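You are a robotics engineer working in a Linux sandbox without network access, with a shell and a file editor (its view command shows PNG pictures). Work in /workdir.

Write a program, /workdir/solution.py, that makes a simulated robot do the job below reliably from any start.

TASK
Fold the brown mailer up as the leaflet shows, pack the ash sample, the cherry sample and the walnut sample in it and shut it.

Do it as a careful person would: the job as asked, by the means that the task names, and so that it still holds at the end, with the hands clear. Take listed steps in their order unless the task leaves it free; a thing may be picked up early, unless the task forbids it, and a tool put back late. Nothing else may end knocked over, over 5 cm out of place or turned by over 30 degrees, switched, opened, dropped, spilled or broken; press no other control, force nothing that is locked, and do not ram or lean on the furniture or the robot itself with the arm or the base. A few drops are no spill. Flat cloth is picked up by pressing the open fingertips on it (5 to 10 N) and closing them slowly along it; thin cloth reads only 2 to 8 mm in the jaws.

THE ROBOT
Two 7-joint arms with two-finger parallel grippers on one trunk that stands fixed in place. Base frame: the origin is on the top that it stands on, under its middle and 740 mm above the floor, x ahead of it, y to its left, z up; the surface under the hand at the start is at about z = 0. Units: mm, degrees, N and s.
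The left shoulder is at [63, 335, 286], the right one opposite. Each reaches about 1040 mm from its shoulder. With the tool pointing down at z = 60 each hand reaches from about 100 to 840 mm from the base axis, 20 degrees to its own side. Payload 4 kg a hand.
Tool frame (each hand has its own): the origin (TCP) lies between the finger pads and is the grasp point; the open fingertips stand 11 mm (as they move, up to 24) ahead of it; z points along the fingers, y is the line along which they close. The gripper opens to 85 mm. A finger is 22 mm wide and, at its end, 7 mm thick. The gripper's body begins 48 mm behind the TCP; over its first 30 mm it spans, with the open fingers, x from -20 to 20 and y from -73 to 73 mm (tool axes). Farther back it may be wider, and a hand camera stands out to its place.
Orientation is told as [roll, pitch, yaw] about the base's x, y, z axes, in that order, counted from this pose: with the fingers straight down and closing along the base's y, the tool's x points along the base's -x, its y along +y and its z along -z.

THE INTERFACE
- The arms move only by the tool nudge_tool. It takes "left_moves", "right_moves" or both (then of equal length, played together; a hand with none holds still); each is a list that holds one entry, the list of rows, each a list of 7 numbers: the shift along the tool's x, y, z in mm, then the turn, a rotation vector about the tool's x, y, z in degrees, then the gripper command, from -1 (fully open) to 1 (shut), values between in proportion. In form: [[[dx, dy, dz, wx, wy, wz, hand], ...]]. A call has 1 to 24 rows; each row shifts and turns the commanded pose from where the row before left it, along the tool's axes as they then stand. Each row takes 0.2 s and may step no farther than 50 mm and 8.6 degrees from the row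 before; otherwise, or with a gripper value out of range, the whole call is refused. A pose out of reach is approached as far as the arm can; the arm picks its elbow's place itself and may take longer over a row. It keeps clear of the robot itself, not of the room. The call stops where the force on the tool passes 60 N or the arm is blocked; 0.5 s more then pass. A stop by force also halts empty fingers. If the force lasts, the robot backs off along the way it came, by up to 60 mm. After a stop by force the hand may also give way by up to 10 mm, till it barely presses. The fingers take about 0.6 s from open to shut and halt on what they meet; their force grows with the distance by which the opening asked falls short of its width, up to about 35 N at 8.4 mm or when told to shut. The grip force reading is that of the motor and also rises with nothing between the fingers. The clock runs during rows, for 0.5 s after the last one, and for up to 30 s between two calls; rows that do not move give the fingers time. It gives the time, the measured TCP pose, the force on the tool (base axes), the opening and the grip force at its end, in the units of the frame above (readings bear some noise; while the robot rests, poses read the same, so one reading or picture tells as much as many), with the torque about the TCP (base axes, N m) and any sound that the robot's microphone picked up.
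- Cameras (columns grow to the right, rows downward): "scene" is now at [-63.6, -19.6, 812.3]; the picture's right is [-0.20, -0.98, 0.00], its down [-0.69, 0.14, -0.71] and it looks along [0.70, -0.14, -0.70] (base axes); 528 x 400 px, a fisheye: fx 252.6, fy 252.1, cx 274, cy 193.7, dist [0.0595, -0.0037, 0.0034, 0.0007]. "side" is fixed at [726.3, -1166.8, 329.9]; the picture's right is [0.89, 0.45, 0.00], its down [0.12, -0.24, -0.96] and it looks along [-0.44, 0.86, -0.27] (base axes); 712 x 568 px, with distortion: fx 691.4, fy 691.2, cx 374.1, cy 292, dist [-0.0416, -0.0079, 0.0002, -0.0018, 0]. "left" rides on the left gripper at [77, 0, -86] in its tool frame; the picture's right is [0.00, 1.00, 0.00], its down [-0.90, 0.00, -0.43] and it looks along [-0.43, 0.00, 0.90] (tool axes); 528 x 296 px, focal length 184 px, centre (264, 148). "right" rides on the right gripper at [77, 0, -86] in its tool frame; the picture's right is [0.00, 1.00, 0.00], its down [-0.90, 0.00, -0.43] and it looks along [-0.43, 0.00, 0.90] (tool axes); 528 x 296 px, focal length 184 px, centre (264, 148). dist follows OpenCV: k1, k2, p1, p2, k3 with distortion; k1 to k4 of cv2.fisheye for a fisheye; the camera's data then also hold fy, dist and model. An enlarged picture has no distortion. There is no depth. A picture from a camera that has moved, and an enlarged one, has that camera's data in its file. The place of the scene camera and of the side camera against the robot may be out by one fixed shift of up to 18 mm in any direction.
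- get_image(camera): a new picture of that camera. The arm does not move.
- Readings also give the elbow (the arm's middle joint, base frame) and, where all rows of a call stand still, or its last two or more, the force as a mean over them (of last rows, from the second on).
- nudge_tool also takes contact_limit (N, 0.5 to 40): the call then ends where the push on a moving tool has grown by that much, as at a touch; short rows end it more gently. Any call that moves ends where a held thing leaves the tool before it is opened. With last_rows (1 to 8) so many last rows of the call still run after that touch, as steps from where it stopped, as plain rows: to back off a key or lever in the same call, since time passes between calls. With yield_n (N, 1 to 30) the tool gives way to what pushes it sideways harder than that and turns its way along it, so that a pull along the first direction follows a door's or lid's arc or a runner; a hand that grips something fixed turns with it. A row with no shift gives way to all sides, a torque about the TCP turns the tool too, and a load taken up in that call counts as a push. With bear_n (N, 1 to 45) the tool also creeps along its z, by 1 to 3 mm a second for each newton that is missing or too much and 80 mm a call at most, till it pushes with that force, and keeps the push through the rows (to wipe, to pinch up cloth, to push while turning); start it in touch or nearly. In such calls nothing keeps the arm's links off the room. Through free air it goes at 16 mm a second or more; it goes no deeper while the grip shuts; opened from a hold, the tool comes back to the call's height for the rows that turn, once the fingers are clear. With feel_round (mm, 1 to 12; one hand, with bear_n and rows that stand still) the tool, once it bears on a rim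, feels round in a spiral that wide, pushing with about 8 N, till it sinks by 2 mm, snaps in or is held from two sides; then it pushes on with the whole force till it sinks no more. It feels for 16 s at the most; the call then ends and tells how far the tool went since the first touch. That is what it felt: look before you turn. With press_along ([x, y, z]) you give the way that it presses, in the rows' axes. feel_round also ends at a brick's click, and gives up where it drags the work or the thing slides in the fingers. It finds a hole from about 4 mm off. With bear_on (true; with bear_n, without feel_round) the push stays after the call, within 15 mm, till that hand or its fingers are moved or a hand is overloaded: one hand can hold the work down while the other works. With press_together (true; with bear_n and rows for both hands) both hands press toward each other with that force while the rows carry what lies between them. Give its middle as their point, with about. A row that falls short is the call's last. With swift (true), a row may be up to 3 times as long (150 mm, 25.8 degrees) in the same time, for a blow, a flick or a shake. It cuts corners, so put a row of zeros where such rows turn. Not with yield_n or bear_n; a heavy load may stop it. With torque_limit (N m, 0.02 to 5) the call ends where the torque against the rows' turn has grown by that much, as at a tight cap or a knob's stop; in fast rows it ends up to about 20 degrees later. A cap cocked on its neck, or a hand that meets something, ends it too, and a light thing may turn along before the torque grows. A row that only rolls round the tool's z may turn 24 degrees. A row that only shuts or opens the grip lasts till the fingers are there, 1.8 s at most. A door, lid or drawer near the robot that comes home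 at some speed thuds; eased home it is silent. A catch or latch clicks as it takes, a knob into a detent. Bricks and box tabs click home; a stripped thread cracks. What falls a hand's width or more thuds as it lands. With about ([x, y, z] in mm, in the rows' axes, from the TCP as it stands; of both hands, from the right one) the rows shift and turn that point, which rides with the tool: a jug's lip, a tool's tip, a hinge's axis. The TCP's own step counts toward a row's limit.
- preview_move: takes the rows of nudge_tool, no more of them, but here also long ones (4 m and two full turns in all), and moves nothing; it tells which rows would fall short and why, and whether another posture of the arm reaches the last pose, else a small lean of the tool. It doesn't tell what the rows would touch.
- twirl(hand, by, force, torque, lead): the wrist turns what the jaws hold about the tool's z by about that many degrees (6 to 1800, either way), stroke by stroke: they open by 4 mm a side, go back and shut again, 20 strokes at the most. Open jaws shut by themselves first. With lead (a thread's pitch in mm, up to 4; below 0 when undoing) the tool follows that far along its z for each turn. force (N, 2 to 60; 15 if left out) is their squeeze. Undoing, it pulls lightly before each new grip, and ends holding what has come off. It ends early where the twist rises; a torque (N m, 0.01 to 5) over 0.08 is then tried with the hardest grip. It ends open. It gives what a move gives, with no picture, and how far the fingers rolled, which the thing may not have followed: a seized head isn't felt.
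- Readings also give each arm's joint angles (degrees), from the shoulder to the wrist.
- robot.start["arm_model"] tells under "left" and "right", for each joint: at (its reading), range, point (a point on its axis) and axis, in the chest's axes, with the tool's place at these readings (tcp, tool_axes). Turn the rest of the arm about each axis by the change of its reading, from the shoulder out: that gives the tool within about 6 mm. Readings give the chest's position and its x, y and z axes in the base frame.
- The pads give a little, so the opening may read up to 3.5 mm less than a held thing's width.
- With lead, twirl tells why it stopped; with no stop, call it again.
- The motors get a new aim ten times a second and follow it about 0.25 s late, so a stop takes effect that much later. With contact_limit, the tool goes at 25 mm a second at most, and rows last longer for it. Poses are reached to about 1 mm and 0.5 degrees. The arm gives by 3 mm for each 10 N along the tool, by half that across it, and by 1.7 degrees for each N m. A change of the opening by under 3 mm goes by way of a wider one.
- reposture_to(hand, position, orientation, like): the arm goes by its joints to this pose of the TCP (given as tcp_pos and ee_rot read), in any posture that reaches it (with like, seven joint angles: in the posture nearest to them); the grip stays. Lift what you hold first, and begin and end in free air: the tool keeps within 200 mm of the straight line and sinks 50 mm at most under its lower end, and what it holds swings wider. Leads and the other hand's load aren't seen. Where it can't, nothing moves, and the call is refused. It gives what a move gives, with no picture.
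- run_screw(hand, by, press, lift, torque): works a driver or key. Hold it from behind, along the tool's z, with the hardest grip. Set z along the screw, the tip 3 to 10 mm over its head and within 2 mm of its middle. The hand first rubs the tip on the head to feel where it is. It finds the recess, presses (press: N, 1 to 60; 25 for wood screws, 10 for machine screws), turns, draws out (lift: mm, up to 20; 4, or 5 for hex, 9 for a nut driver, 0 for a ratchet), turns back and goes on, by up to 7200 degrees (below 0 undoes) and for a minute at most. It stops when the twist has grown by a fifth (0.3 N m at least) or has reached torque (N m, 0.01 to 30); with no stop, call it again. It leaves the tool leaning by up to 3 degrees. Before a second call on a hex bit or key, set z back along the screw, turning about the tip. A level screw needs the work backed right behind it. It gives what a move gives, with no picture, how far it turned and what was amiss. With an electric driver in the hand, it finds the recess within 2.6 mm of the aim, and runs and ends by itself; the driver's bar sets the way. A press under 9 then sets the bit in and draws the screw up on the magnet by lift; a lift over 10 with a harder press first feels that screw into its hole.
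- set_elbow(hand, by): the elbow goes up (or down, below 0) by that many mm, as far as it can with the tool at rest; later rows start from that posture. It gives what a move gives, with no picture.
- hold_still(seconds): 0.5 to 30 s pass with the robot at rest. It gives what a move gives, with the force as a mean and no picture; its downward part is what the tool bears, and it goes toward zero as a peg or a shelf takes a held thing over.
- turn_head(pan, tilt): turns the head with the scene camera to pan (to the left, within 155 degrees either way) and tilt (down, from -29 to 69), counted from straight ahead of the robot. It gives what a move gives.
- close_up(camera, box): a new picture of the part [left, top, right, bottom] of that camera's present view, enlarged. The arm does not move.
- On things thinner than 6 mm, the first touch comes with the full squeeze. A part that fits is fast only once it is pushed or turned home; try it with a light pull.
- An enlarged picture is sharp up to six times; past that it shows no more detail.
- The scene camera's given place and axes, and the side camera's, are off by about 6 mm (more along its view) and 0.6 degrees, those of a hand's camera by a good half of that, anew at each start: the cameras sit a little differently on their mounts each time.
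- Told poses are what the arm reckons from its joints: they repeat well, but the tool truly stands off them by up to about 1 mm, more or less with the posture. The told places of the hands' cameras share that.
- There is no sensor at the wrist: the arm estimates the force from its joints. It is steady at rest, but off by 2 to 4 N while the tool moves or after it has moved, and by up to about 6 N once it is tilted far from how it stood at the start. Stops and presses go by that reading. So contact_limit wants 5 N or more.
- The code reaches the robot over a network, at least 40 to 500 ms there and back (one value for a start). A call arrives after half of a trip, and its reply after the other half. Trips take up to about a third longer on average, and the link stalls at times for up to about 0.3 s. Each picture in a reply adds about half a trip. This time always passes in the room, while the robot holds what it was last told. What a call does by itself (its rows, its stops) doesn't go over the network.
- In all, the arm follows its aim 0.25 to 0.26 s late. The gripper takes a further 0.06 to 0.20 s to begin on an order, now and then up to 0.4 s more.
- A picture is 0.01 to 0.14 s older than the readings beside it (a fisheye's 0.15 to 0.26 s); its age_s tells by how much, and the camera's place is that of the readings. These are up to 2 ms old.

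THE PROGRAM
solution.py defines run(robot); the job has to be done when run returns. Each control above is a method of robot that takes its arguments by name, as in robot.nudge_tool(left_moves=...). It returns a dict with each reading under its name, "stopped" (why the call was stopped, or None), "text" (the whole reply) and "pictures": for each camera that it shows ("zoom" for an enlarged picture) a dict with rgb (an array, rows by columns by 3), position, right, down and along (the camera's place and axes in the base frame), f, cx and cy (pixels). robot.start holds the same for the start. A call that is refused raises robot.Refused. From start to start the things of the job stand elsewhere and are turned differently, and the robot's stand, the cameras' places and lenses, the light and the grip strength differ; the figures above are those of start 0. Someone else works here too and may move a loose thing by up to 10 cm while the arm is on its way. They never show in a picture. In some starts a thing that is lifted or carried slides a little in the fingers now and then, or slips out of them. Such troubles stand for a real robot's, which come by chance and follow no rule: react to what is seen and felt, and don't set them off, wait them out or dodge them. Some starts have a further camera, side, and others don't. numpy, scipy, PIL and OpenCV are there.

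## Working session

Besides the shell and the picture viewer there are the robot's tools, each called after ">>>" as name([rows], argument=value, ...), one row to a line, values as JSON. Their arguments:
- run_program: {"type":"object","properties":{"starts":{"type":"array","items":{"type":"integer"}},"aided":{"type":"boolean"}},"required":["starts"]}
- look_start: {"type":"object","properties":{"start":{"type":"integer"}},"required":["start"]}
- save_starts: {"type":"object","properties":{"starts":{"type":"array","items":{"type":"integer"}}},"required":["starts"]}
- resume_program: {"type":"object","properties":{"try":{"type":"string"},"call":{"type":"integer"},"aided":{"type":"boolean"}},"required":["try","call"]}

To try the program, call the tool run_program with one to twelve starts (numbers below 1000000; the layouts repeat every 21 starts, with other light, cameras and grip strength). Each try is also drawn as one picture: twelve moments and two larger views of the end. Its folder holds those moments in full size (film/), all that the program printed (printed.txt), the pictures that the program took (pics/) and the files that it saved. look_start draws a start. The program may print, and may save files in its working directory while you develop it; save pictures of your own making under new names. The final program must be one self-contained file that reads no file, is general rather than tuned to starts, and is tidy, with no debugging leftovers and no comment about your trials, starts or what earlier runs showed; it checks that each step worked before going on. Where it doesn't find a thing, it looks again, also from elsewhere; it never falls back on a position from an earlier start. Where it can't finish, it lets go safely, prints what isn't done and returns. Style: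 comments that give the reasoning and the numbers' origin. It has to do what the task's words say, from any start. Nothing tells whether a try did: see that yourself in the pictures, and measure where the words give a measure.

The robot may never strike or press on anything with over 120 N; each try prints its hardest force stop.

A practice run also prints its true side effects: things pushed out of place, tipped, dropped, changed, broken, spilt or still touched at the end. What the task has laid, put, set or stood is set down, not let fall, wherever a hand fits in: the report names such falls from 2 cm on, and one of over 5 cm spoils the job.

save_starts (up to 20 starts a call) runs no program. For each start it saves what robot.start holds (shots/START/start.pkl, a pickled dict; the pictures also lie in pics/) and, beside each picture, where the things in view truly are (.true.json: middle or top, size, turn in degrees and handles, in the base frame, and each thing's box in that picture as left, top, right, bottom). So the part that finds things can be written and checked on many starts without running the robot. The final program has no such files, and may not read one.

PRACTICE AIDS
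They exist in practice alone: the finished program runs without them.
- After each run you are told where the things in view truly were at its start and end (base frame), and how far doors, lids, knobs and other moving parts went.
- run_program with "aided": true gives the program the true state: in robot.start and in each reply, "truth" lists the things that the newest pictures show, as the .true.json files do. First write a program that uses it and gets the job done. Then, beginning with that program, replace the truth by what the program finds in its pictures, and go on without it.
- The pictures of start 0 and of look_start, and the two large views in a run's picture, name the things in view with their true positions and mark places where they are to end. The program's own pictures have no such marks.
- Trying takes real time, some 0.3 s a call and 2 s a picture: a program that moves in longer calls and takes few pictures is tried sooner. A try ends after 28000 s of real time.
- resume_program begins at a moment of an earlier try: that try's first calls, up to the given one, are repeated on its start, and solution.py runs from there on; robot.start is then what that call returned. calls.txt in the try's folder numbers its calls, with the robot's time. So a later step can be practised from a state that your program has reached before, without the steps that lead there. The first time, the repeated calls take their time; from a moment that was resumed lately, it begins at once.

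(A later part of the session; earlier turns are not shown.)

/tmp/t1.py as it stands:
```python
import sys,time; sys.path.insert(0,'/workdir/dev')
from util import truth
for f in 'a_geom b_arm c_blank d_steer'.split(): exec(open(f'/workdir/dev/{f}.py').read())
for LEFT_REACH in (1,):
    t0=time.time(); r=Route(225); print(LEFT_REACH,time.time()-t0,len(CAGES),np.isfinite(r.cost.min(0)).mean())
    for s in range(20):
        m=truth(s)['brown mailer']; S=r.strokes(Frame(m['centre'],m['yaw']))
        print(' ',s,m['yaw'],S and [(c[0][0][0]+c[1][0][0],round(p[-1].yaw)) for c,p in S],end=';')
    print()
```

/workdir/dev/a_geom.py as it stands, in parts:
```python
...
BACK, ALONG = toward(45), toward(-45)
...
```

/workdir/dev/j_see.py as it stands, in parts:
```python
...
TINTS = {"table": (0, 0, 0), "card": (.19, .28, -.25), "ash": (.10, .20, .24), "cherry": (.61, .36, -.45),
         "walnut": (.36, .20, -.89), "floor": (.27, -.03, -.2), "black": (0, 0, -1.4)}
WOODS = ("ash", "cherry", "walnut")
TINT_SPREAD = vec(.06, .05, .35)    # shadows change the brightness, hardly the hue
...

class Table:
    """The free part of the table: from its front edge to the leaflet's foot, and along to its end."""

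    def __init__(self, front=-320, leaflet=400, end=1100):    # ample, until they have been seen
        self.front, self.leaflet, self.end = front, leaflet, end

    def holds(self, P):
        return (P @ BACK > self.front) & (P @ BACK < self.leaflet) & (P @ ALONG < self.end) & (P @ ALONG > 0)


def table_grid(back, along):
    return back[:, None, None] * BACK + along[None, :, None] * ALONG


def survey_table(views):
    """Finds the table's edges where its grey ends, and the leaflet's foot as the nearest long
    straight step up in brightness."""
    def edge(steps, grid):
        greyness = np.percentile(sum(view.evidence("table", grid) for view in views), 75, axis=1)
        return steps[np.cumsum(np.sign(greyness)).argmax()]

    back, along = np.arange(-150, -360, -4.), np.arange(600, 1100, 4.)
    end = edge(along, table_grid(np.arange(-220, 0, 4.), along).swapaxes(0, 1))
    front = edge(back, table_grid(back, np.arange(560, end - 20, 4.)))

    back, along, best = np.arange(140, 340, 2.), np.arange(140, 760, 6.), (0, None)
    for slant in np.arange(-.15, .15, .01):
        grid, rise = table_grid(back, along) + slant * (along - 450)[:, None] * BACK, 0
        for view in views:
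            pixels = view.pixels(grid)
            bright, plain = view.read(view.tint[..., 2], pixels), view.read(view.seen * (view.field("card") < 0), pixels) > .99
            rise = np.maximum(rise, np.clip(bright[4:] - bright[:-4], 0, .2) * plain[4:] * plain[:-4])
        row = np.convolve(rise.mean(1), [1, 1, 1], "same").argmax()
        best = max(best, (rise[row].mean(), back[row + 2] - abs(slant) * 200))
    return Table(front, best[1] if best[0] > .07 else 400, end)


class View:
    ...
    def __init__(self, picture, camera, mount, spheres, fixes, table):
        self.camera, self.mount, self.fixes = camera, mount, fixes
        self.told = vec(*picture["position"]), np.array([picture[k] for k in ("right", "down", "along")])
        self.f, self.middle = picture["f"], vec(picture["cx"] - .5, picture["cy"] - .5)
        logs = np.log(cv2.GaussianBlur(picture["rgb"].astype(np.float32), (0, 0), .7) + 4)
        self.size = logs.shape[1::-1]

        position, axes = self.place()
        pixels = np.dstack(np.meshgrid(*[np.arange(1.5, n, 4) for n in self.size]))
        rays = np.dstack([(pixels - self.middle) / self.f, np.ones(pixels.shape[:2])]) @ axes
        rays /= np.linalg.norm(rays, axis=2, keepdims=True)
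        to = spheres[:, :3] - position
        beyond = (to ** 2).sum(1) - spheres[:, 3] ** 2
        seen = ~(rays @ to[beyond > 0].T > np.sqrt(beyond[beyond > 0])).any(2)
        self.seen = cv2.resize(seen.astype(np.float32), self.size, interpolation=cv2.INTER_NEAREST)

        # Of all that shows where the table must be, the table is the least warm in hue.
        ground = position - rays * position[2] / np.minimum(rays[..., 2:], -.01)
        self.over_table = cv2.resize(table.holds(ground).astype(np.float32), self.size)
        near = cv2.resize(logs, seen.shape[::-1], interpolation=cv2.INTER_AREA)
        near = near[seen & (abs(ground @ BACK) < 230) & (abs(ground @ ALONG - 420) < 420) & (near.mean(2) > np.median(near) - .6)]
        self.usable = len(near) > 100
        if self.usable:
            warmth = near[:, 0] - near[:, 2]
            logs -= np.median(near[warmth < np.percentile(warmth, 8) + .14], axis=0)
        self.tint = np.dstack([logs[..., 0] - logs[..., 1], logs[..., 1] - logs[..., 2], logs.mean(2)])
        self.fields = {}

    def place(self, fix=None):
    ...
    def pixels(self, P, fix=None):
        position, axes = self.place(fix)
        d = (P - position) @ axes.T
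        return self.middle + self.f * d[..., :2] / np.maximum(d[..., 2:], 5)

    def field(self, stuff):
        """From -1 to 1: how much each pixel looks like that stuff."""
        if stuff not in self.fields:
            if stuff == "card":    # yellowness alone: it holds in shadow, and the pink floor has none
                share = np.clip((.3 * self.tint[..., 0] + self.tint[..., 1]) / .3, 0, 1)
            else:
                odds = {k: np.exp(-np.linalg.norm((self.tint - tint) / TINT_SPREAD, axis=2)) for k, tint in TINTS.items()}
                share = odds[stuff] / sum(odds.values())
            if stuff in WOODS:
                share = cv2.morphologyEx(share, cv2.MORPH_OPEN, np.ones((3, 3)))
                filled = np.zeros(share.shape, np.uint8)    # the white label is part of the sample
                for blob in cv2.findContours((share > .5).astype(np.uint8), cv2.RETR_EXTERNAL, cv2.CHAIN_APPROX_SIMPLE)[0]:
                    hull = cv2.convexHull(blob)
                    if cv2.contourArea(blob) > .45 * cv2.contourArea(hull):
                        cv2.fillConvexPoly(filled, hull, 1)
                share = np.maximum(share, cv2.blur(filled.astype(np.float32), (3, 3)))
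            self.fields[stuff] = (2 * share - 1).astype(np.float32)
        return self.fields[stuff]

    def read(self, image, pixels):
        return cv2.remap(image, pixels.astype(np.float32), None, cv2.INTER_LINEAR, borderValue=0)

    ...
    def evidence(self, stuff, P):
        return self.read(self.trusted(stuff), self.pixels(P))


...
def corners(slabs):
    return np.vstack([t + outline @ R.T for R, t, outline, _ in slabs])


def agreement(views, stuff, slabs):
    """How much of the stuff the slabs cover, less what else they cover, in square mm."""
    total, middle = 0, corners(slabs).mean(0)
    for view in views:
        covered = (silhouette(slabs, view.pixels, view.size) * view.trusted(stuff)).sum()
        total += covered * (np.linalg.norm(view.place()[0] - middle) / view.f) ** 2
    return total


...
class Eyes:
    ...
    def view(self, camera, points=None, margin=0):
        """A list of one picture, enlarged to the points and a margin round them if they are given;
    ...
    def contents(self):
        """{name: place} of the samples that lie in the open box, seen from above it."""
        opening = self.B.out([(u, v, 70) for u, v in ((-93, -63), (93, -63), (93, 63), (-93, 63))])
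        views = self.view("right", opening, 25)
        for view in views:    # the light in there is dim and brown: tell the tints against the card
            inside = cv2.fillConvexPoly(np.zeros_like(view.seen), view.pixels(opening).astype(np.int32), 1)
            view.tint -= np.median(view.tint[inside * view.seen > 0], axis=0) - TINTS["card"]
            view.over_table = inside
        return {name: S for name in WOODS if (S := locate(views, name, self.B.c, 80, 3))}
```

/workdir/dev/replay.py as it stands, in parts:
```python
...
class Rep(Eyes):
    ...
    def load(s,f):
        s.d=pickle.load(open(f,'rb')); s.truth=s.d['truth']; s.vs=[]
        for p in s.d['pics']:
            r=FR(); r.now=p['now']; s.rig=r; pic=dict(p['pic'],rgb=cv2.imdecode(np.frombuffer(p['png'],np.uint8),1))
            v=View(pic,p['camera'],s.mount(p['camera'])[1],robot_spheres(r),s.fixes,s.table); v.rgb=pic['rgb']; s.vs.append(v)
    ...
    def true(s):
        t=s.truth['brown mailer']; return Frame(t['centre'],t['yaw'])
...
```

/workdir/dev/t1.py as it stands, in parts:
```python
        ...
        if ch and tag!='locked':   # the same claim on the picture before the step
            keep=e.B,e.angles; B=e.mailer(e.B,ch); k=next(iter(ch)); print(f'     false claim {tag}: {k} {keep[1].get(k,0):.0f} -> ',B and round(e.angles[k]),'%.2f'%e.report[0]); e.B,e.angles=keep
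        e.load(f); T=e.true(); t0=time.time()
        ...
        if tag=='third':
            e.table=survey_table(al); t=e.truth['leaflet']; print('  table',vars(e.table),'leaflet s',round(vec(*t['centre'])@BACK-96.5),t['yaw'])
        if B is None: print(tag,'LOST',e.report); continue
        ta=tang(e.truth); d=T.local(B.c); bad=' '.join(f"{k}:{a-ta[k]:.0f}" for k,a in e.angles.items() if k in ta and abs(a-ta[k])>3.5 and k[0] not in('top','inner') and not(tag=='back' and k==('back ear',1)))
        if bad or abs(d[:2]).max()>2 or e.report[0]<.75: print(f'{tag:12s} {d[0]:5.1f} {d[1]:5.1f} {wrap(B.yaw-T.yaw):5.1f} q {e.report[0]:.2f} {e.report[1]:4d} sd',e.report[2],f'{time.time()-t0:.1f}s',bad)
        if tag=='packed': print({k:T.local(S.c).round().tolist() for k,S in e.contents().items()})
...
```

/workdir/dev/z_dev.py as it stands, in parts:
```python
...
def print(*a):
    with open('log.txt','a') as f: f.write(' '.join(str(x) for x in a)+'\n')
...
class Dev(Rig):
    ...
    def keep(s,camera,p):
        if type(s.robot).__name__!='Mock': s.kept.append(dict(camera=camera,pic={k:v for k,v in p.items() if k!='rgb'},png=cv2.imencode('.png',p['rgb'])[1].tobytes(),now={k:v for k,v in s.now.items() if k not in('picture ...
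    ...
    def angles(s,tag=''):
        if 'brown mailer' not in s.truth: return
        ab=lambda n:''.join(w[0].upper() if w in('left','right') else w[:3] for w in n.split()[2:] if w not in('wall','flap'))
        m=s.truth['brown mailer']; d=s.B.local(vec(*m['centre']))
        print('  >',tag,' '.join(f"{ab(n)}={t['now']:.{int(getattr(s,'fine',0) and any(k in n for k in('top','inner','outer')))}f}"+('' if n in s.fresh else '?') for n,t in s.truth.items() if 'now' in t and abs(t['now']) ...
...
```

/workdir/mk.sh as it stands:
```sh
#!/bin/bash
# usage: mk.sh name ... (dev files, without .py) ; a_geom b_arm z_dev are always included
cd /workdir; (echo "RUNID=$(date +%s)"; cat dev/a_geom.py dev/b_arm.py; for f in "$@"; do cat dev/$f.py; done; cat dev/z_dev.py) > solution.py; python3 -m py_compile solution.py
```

```bash
cd /workdir && python3 - <<'E'
s=open('dev/j_see.py').read()
s=s.replace("total, middle = 0, corners(slabs).mean(0)","total, middle = 0, corners(slabs[:1]).mean(0)")
open('dev/j_see.py','w').write(s)
s=open('dev/t1.py').read()
s=s.replace("""print(f'     false claim {tag}: {k} {keep[1].get(k,0):.0f} -> ',B and round(e.angles[k]),'%.2f'%e.report[0]);""","""(B is None or abs(e.angles[k]-keep[1].get(k,0))>8) and print(f'     false claim {tag}: {k} {keep[1].get(k,0):.0f} -> ',B and round(e.angles[k]),'%.2f'%e.report[0]);""").replace("vars(e.table)","[round(x) for x in vars(e.table).values()]").replace("if bad or abs(d[:2]).max()>2 or e.report[0]<.75: print","if bad and bad!=worst or abs(d[:2]).max()>2 or e.report[0]<.75: worst=bad; print")
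open('dev/t1.py','w').write(s)
E
./mk.sh c_blank h_model d_steer f_prim g_fold i_shut j_see k_job y_stub; timeout 550 python3 dev/t1.py runs/051_start{9,16,10,2} runs/048_start{15,13,1} | head -70
```

```text
runs/051_start9
  table [-278, 242, 952] leaflet s 244 -45.0
    locate ash sure 0.76 share 0.81
    locate cherry sure 0.31 share 0.00
    locate walnut sure 0.31 share 0.00
{'ash': [52.0, 6.0, 0.0]}
    locate ash sure 0.83 share 0.83
    locate cherry sure 0.91 share 0.97
    locate walnut sure 0.31 share 0.00
{'ash': [52.0, 10.0, 0.0], 'cherry': [-53.0, 6.0, 0.0]}
    locate ash sure 0.84 share 0.83
    locate cherry sure 0.89 share 0.92
    locate walnut sure 0.43 share 0.50
{'ash': [53.0, 10.0, 0.0], 'cherry': [-54.0, 7.0, 0.0]}
     false claim wing2: ('wing', 1) 55 ->  88 0.94
runs/051_start16
  table [-274, 228, 952] leaflet s 237 -41.0
    locate ash sure 0.81 share 0.78
    locate cherry sure 0.26 share 0.00
    locate walnut sure 0.26 share 0.00
{'ash': [54.0, 10.0, 0.0]}
    locate ash sure 0.48 share 0.78
    locate cherry sure 0.91 share 1.00
    locate walnut sure 0.26 share 0.00
{'ash': [53.0, 10.0, 0.0], 'cherry': [-57.0, 6.0, 0.0]}
    locate ash sure 0.85 share 0.81
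    locate cherry sure 0.90 share 0.94
    locate walnut sure 0.15 share 0.11
{'ash': [59.0, 9.0, 0.0], 'cherry': [-60.0, 6.0, 0.0]}
     false claim wing2: ('wing', 1) 52 ->  88 0.91
runs/051_start10
first          4.5   2.6  -0.9 q 0.94  392 sd [3.  2.8 0.3] 0.7s 
  table [-330, 228, 952] leaflet s 237 -49.0
back          -1.7  -1.6   0.3 q 0.90  345 sd [0.4 0.3 0.1] 0.7s tuck:4
station2      -0.1  -0.5  -0.7 q 0.73  304 sd [0.4 0.3 0.1] 0.3s 
runs/051_start2
first          1.3  -4.2   0.8 q 0.95  431 sd [2.8 3.  0.3] 0.7s 
  table [-274, 240, 752] leaflet s 244 -44.0
back           0.7   1.2  -0.3 q 0.88  313 sd [0.4 0.3 0.1] 0.6s tuck:5
held           1.0   1.1  -0.1 q 0.85  251 sd [0.5 0.4 0.1] 0.3s tuck:4
runs/048_start15
  table [-274, 242, 852] leaflet s 242 -44.0
runs/048_start13
first          1.3   2.6   0.4 q 0.97  355 sd [3.  3.  0.3] 0.7s 
  table [-274, 216, 948] leaflet s 229 -42.0
runs/048_start1
first          0.6   5.0   0.3 q 0.92  374 sd [2.9 2.9 0.3] 0.7s 
  table [-274, 244, 952] leaflet s 241 -43.0
```

```bash
cd /workdir && python3 - <<'E'
s=open('dev/j_see.py').read()
s=s.replace('''WOODS = ("ash",''','''# Inside the box the light is dim and brown.
BOXED_TINTS = {"card": (.24, .33, -1), "ash": (.135, .245, -.45), "cherry": (.63, .375, -1),
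               "walnut": (.35, .20, -1.2), "label": (.03, .05, -.3)}
WOODS = ("ash",''')
s=s.replace("        self.fields = {}\n","        self.tints, self.fields = TINTS, {}\n").replace("for k, tint in TINTS.items()}","for k, tint in self.tints.items()}")
a=s.index("        for view in views:    # the light in there"); b=s.index("        return {name: S for name in WOODS")
s=s[:a]+'''        for view in views:
            view.tints, view.tint = BOXED_TINTS, cv2.GaussianBlur(view.tint, (0, 0), 1.5)
            view.over_table = cv2.fillConvexPoly(np.zeros_like(view.seen), view.pixels(opening).astype(np.int32), 1)
'''+s[b:]
a=s.index("class Table:"); b=s.index("    back, along, best = np.arange(140")
s=s[:a]+'''class Table:
    """The free part of the table: from its front edge to the leaflet's foot, and along to its end."""
    front = -272    # the right arm's foot stands at this edge

    def __init__(self, leaflet=400, end=1100):    # ample, until they have been seen
        self.leaflet, self.end = leaflet, end

    def holds(self, P):
        return (P @ BACK > self.front) & (P @ BACK < self.leaflet) & (P @ ALONG < self.end) & (P @ ALONG > 0)


def table_grid(back, along):
    return back[:, None, None] * BACK + along[None, :, None] * ALONG


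def survey_table(views):
    """Finds the table's end where its grey stops (in doubt, the nearer place), and the leaflet's
    foot as the best long straight step up in brightness."""
    along = np.arange(600, 1100, 4.)
    grey = np.percentile(sum(view.evidence("table", table_grid(np.arange(-220, 0, 4.), along)) for view in views), 75, axis=0)
    end = along[np.cumsum((grey > 0) - 4. * (grey < 0)).argmax()]

'''+s[b:]
s=s.replace("Table(front, best[1]","Table(best[1]").replace("np.arange(140, 760, 6.), (0, None)","np.arange(140, 760, 6.), (0, 0)")
open('dev/j_see.py','w').write(s)
E
./mk.sh c_blank h_model d_steer f_prim g_fold i_shut j_see k_job y_stub; timeout 550 python3 dev/t1.py runs/051_start{9,16} | head -40; N=25 timeout 550 python3 dev/t1.py runs/051_start{9,16} | grep -v "locate\|{" | head -50
```

```text
runs/051_start9
  table [242, 952] leaflet s 244 -45.0
    locate ash sure 0.80 share 0.81
    locate cherry sure 0.31 share 0.00
    locate walnut sure 0.31 share 0.00
{'ash': [52.0, 10.0, 0.0]}
    locate ash sure 0.79 share 0.78
    locate cherry sure 0.87 share 1.00
    locate walnut sure 0.31 share 0.00
{'ash': [52.0, 10.0, 0.0], 'cherry': [-53.0, 6.0, 0.0]}
    locate ash sure 0.79 share 0.75
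    locate cherry sure 0.85 share 0.89
    locate walnut sure 0.81 share 0.67
{'ash': [53.0, 11.0, 0.0], 'cherry': [-54.0, 5.0, 0.0], 'walnut': [-4.0, 8.0, 0.0]}
     false claim wing2: ('wing', 1) 55 ->  88 0.94
runs/051_start16
  table [228, 952] leaflet s 237 -41.0
    locate ash sure 0.79 share 0.78
    locate cherry sure 0.26 share 0.00
    locate walnut sure 0.26 share 0.00
{'ash': [53.0, 10.0, 0.0]}
    locate ash sure 0.78 share 0.78
    locate cherry sure 0.88 share 0.94
    locate walnut sure 0.26 share 0.00
{'ash': [53.0, 10.0, 0.0], 'cherry': [-57.0, 6.0, 0.0]}
    locate ash sure 0.82 share 0.78
    locate cherry sure 0.86 share 0.92
    locate walnut sure 0.78 share 0.75
{'ash': [59.0, 10.0, 0.0], 'cherry': [-60.0, 6.0, 0.0], 'walnut': [0.0, 7.0, 0.0]}
     false claim wing2: ('wing', 1) 52 ->  88 0.91
runs/051_start9
  table [242, 952] leaflet s 244 -45.0
     false claim wing2: ('wing', 1) 55 ->  88 0.94
runs/051_start16
  table [228, 952] leaflet s 237 -41.0
     false claim wing2: ('wing', 1) 52 ->  88 0.91
```

```bash
cd /workdir && cp -r dev dev_bak_0600 && cat dry.py | sed -n 1,140p | cut -c1-260; python3 - <<'E'
import json,glob,numpy as np
d=[]
for i in range(20):
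    T={}
    for f in glob.glob(f'/workdir/shots/{i}/pics/*.true.json'):
        j=json.load(open(f)); j=j if isinstance(j,list) else j.get('things',j)
        for t in j: T[t['name']]=t
    d.append([round(np.hypot(T[n]['centre'][0]-60,T[n]['centre'][1]+330)) for n in T if n.endswith('sample')])
print(d)
E
```

```text
"""kinematic dry run of solution.py: python3 dry.py start [station]"""
import os; os.environ["DRY"]="1"
import sys,os,pickle,copy,runpy,tempfile,numpy as np
from scipy.spatial.transform import Rotation as Rot
sys.path.insert(0,'/workdir/dev'); from util import truth
G=runpy.run_path('/workdir/solution.py')
import coll; coll.load(G); C=os.environ.get('C')
class Refused(Exception): pass
class Mock:
    Refused=Refused
    def __init__(s,n,station):
        s.start=pickle.load(open(f'/workdir/shots/{n}/start.pkl','rb')); s.tr=truth(n)
        if station: s.tr['brown mailer'].update(centre=list(G['STATION'].c),yaw=G['STATION'].yaw)
        s.start['truth']=list(s.tr.values()); s.r={k:v for k,v in s.start.items() if k not in('pictures','truth')}
        s.r.update(stopped=None,text='')
        s.P={h:[np.array(s.r[h+'_tcp_pos'],float),G['FINGERS_DOWN'].copy()] for h in('left','right')}; s.bad=set(); s.n=0; s.flip={}; s.q={}
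    def setbox(s,F): s.tr['brown mailer'].update(centre=list(F.c),yaw=F.yaw)
    ang={}; skip=(); near={}
    def expect(s,skip,a):
        s.skip=skip; s.ang.update(a.pop('angles',{})); s.ang.update(a)
    worst={}; k=0
    low=[]
    def collide(s,hands):
        if os.environ.get('LOW') and s.n>=int(os.environ['LOW']):
            for h in hands:
                P=np.vstack(list(coll.world(*s.P[h],s.r[h+'_gripper_width']).values())); s.low.append(P[P[:,2]<26][::5])
            t=s.tr['brown mailer']; ang=dict(s.ang)
            for name,(M,tt) in G['folded'](G['Frame'](t['centre'],t['yaw']),ang).items():
                P=tt+G['PANELS'][name][3]@M.T; s.low.append(P[P[:,2]<26])
        if os.environ.get('R'):
            s.k+=1
            if s.k%3 or s.n<int(os.environ['R']): return
            poses={h:(*s.P[h],s.r[h+'_gripper_width']) for h in s.P}; o=coll.robot_clear(poses)
            for h in hands:
                P=np.vstack(list(coll.world(*poses[h]).values())); P=P[P[:,2]<270]
                if len(P): o[h,'leaflet']=((222+.58*P[:,2]-P@G['BACK'])*.87).min()
                if h in s.q: o[h,'joint']=G['spare'](s.q[h])+20; o[h,'wall']=380-coll.fk(h,s.q[h])[2][1]@G['BACK']-30
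            for k,v in o.items():
                if v<s.worst.get(k,(40,))[0]: s.worst[k]=(v,s.n+1)
        if not C or not int(C.split('-')[0])<=s.n+1<=int(C.split('-')[1]): return
        t=s.tr['brown mailer']; F=G['Frame'](t['centre'],t['yaw']); poses={h:(*s.P[h],s.r[h+'_gripper_width']) for h in s.P}
        o={k:v for k,v in coll.robot_clear(poses).items() if v<25}
        for h in hands: o.update({(h[0],*k):v for k,v in coll.clear(*poses[h],F,s.ang,s.skip,7).items() if not(k[0] in('tip','finger') and k[1] in('base',))})
        for k,v in o.items(): s.near[k]=min(v,s.near.get(k,99))
    def reply(s,**k):
        if s.near:
            import traceback; fr=[f for f in traceback.extract_stack() if f.filename.endswith('solution.py') and f.name not in('call','move','to','by','run','grip')]
            print('#%d'%(s.n+1),'/'.join(f.name for f in fr[1:]),'; '.join(' '.join(str(x).replace("'",'') for x in k)+' %.0f'%v for k,v in s.near.items())); s.near={}
        s.n+=1
        if os.environ.get('Q') and int(os.environ['Q'].split('-')[0])<=s.n<=int(os.environ['Q'].split('-')[1]):
            for h in s.q:
                E=coll.fk(h,s.q[h])[2][1]; a=G['arm_points'](h,*s.P[h])
                print('#%d'%s.n,h[0],s.q[h].round().astype(int),'sw',a and min(range(-120,121,2),key=lambda a:np.linalg.norm(G['arm_points'](h,*s.P[h],a)[1]-E)),end='   ')
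            print()
        for h,(p,R) in s.P.items():
            s.r[h+'_tcp_pos']=list(p); s.r[h+'_ee_rot']=list(Rot.from_matrix(R@G['FINGERS_DOWN']).as_euler('xyz',degrees=True))
            if h in s.q: s.r[h+'_joint angles']=list(s.q[h]); s.r[h+'_elbow']=list(coll.fk(h,s.q[h])[2][1])
        return dict(s.r,**k)
    def chk(s,h,like=None):
        p,R=s.P[h]
        if like is not None: s.q[h]=np.array(like,float)
        if h not in s.q: s.q[h]=np.array(s.start[h+'_joint angles'],float)
        q,err=coll.ik(h,s.q[h],p,R); s.q[h]=q; m=G['spare'](q); coll.Q[h]=q
        E=coll.fk(h,q)[2][1]; e=E@G['BACK']; s.emax=max(getattr(s,'emax',0),e)
        if (m<2 or err>1 or e>335) and (s.n,h) not in s.bad and not os.environ.get('R'): s.bad.add((s.n,h)); print('DRY call',s.n+1,h,'margin',round(m),'err',round(err),'elbow s',round(e),p.round(),q.round(),'wrist dist',round(np.linalg.norm(p-309.5*R[:,2]-G['
    def nudge_tool(s,left_moves=None,right_moves=None,contact_limit=None,**k):
        stop=None
        ms={h:m[0] for h,m in(('left',left_moves),('right',right_moves)) if m}; n=len(next(iter(ms.values()))); assert 1<=n<=24
        for i in range(n):
            for h,m in ms.items():
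                r=np.array(m[i]); assert np.linalg.norm(r[:3])<=50.01 and (np.linalg.norm(r[3:6])<=8.61 or abs(r[5])<=24 and np.linalg.norm(r[:5])<1e-6) and abs(r[6])<=1,r
                p,R=s.P[h]; s.r[h+'_gripper_width']=(1-r[6])*42.5
                for f in((.33,.67,1) if C and np.linalg.norm(r[:3])>12 else (1,)):
                    s.P[h]=[p+f*R@r[:3],R@Rot.from_rotvec(f*np.radians(r[3:6])).as_matrix()]; s.collide([h])
                s.chk(h)
        s.r['clock']+=.2*n+.7
        return s.reply(stopped=stop,text='click' if any(abs(r[6]-(1-7/42.5))<1e-6 for m in ms.values() for r in m) else '')
    def reposture_to(s,hand,position,orientation,like=None):
        s.P[hand]=[np.array(position),Rot.from_euler('xyz',orientation,degrees=True).as_matrix()@G['FINGERS_DOWN']]; s.chk(hand,like); s.r['clock']+=5; return s.reply()
    def get_image(s,camera): return s.reply(pictures={camera:copy.deepcopy(s.start['pictures'][camera])},truth=list(s.tr.values()))
    def close_up(s,camera,box): return s.reply(pictures={'zoom':copy.deepcopy(s.start['pictures'][camera])},truth=list(s.tr.values()))
    def hold_still(s,seconds): return s.reply()
    def set_elbow(s,hand,by):
        p,R=s.P[hand]; E=coll.fk(hand,s.q[hand])[2][1]; sw=min(range(-120,121,2),key=lambda a:np.linalg.norm(G['arm_points'](hand,p,R,a)[1]-E)); z=E[2]+by
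        while abs(sw)>1 and by>0 and G['arm_points'](hand,p,R,sw)[1][2]<z:
            sw-=2*np.sign(sw); q=min((G['joints'](hand,p,R,sw,f) for f in(0,1)),key=lambda q:abs(q-s.q[hand]).max())
            if G['spare'](q)<0 or abs(q-s.q[hand]).max()>60: break
            s.q[hand]=q
        return s.reply()
    def turn_head(s,pan,tilt): return s.reply()
os.chdir(tempfile.mkdtemp()); m=Mock(int(sys.argv[1]),len(sys.argv)>2); G['run'](m)
if os.path.exists('log.txt'):
    t=open('log.txt').read(); print(t if os.environ.get('V') else t[t.index('Traceback'):] if 'Traceback' in t else t[-600:] if 'File "' in t else 'ok')
print('calls',m.n,'clock',round(m.r['clock']),'elbow s max',round(getattr(m,'emax',0)))
if m.worst: print('WORST (joint+20, wall-30)','; '.join('%s %.0f #%d'%(' '.join(k),*v) for k,v in m.worst.items()))

if m.low:
    P=np.vstack(m.low); S,T=P@G['BACK'],P@G['ALONG']
    print([(a,round(T[(S>=a)&(S<a+30)].max())) for a in range(-270,240,30) if ((S>=a)&(S<a+30)).any()])
[[626, 493, 587], [609, 529, 624], [392, 257, 492], [439, 595, 581], [560, 670, 516], [586, 476, 620], [512, 525, 611], [529, 580, 646], [564, 552, 541], [480, 621, 553], [467, 574, 487], [653, 536, 502], [555, 540, 503], [608, 460, 540], [510, 438, 628], [414, 429, 574], [503, 671, 557], [561, 563, 634], [459, 551, 582], [611, 505, 530]]
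```

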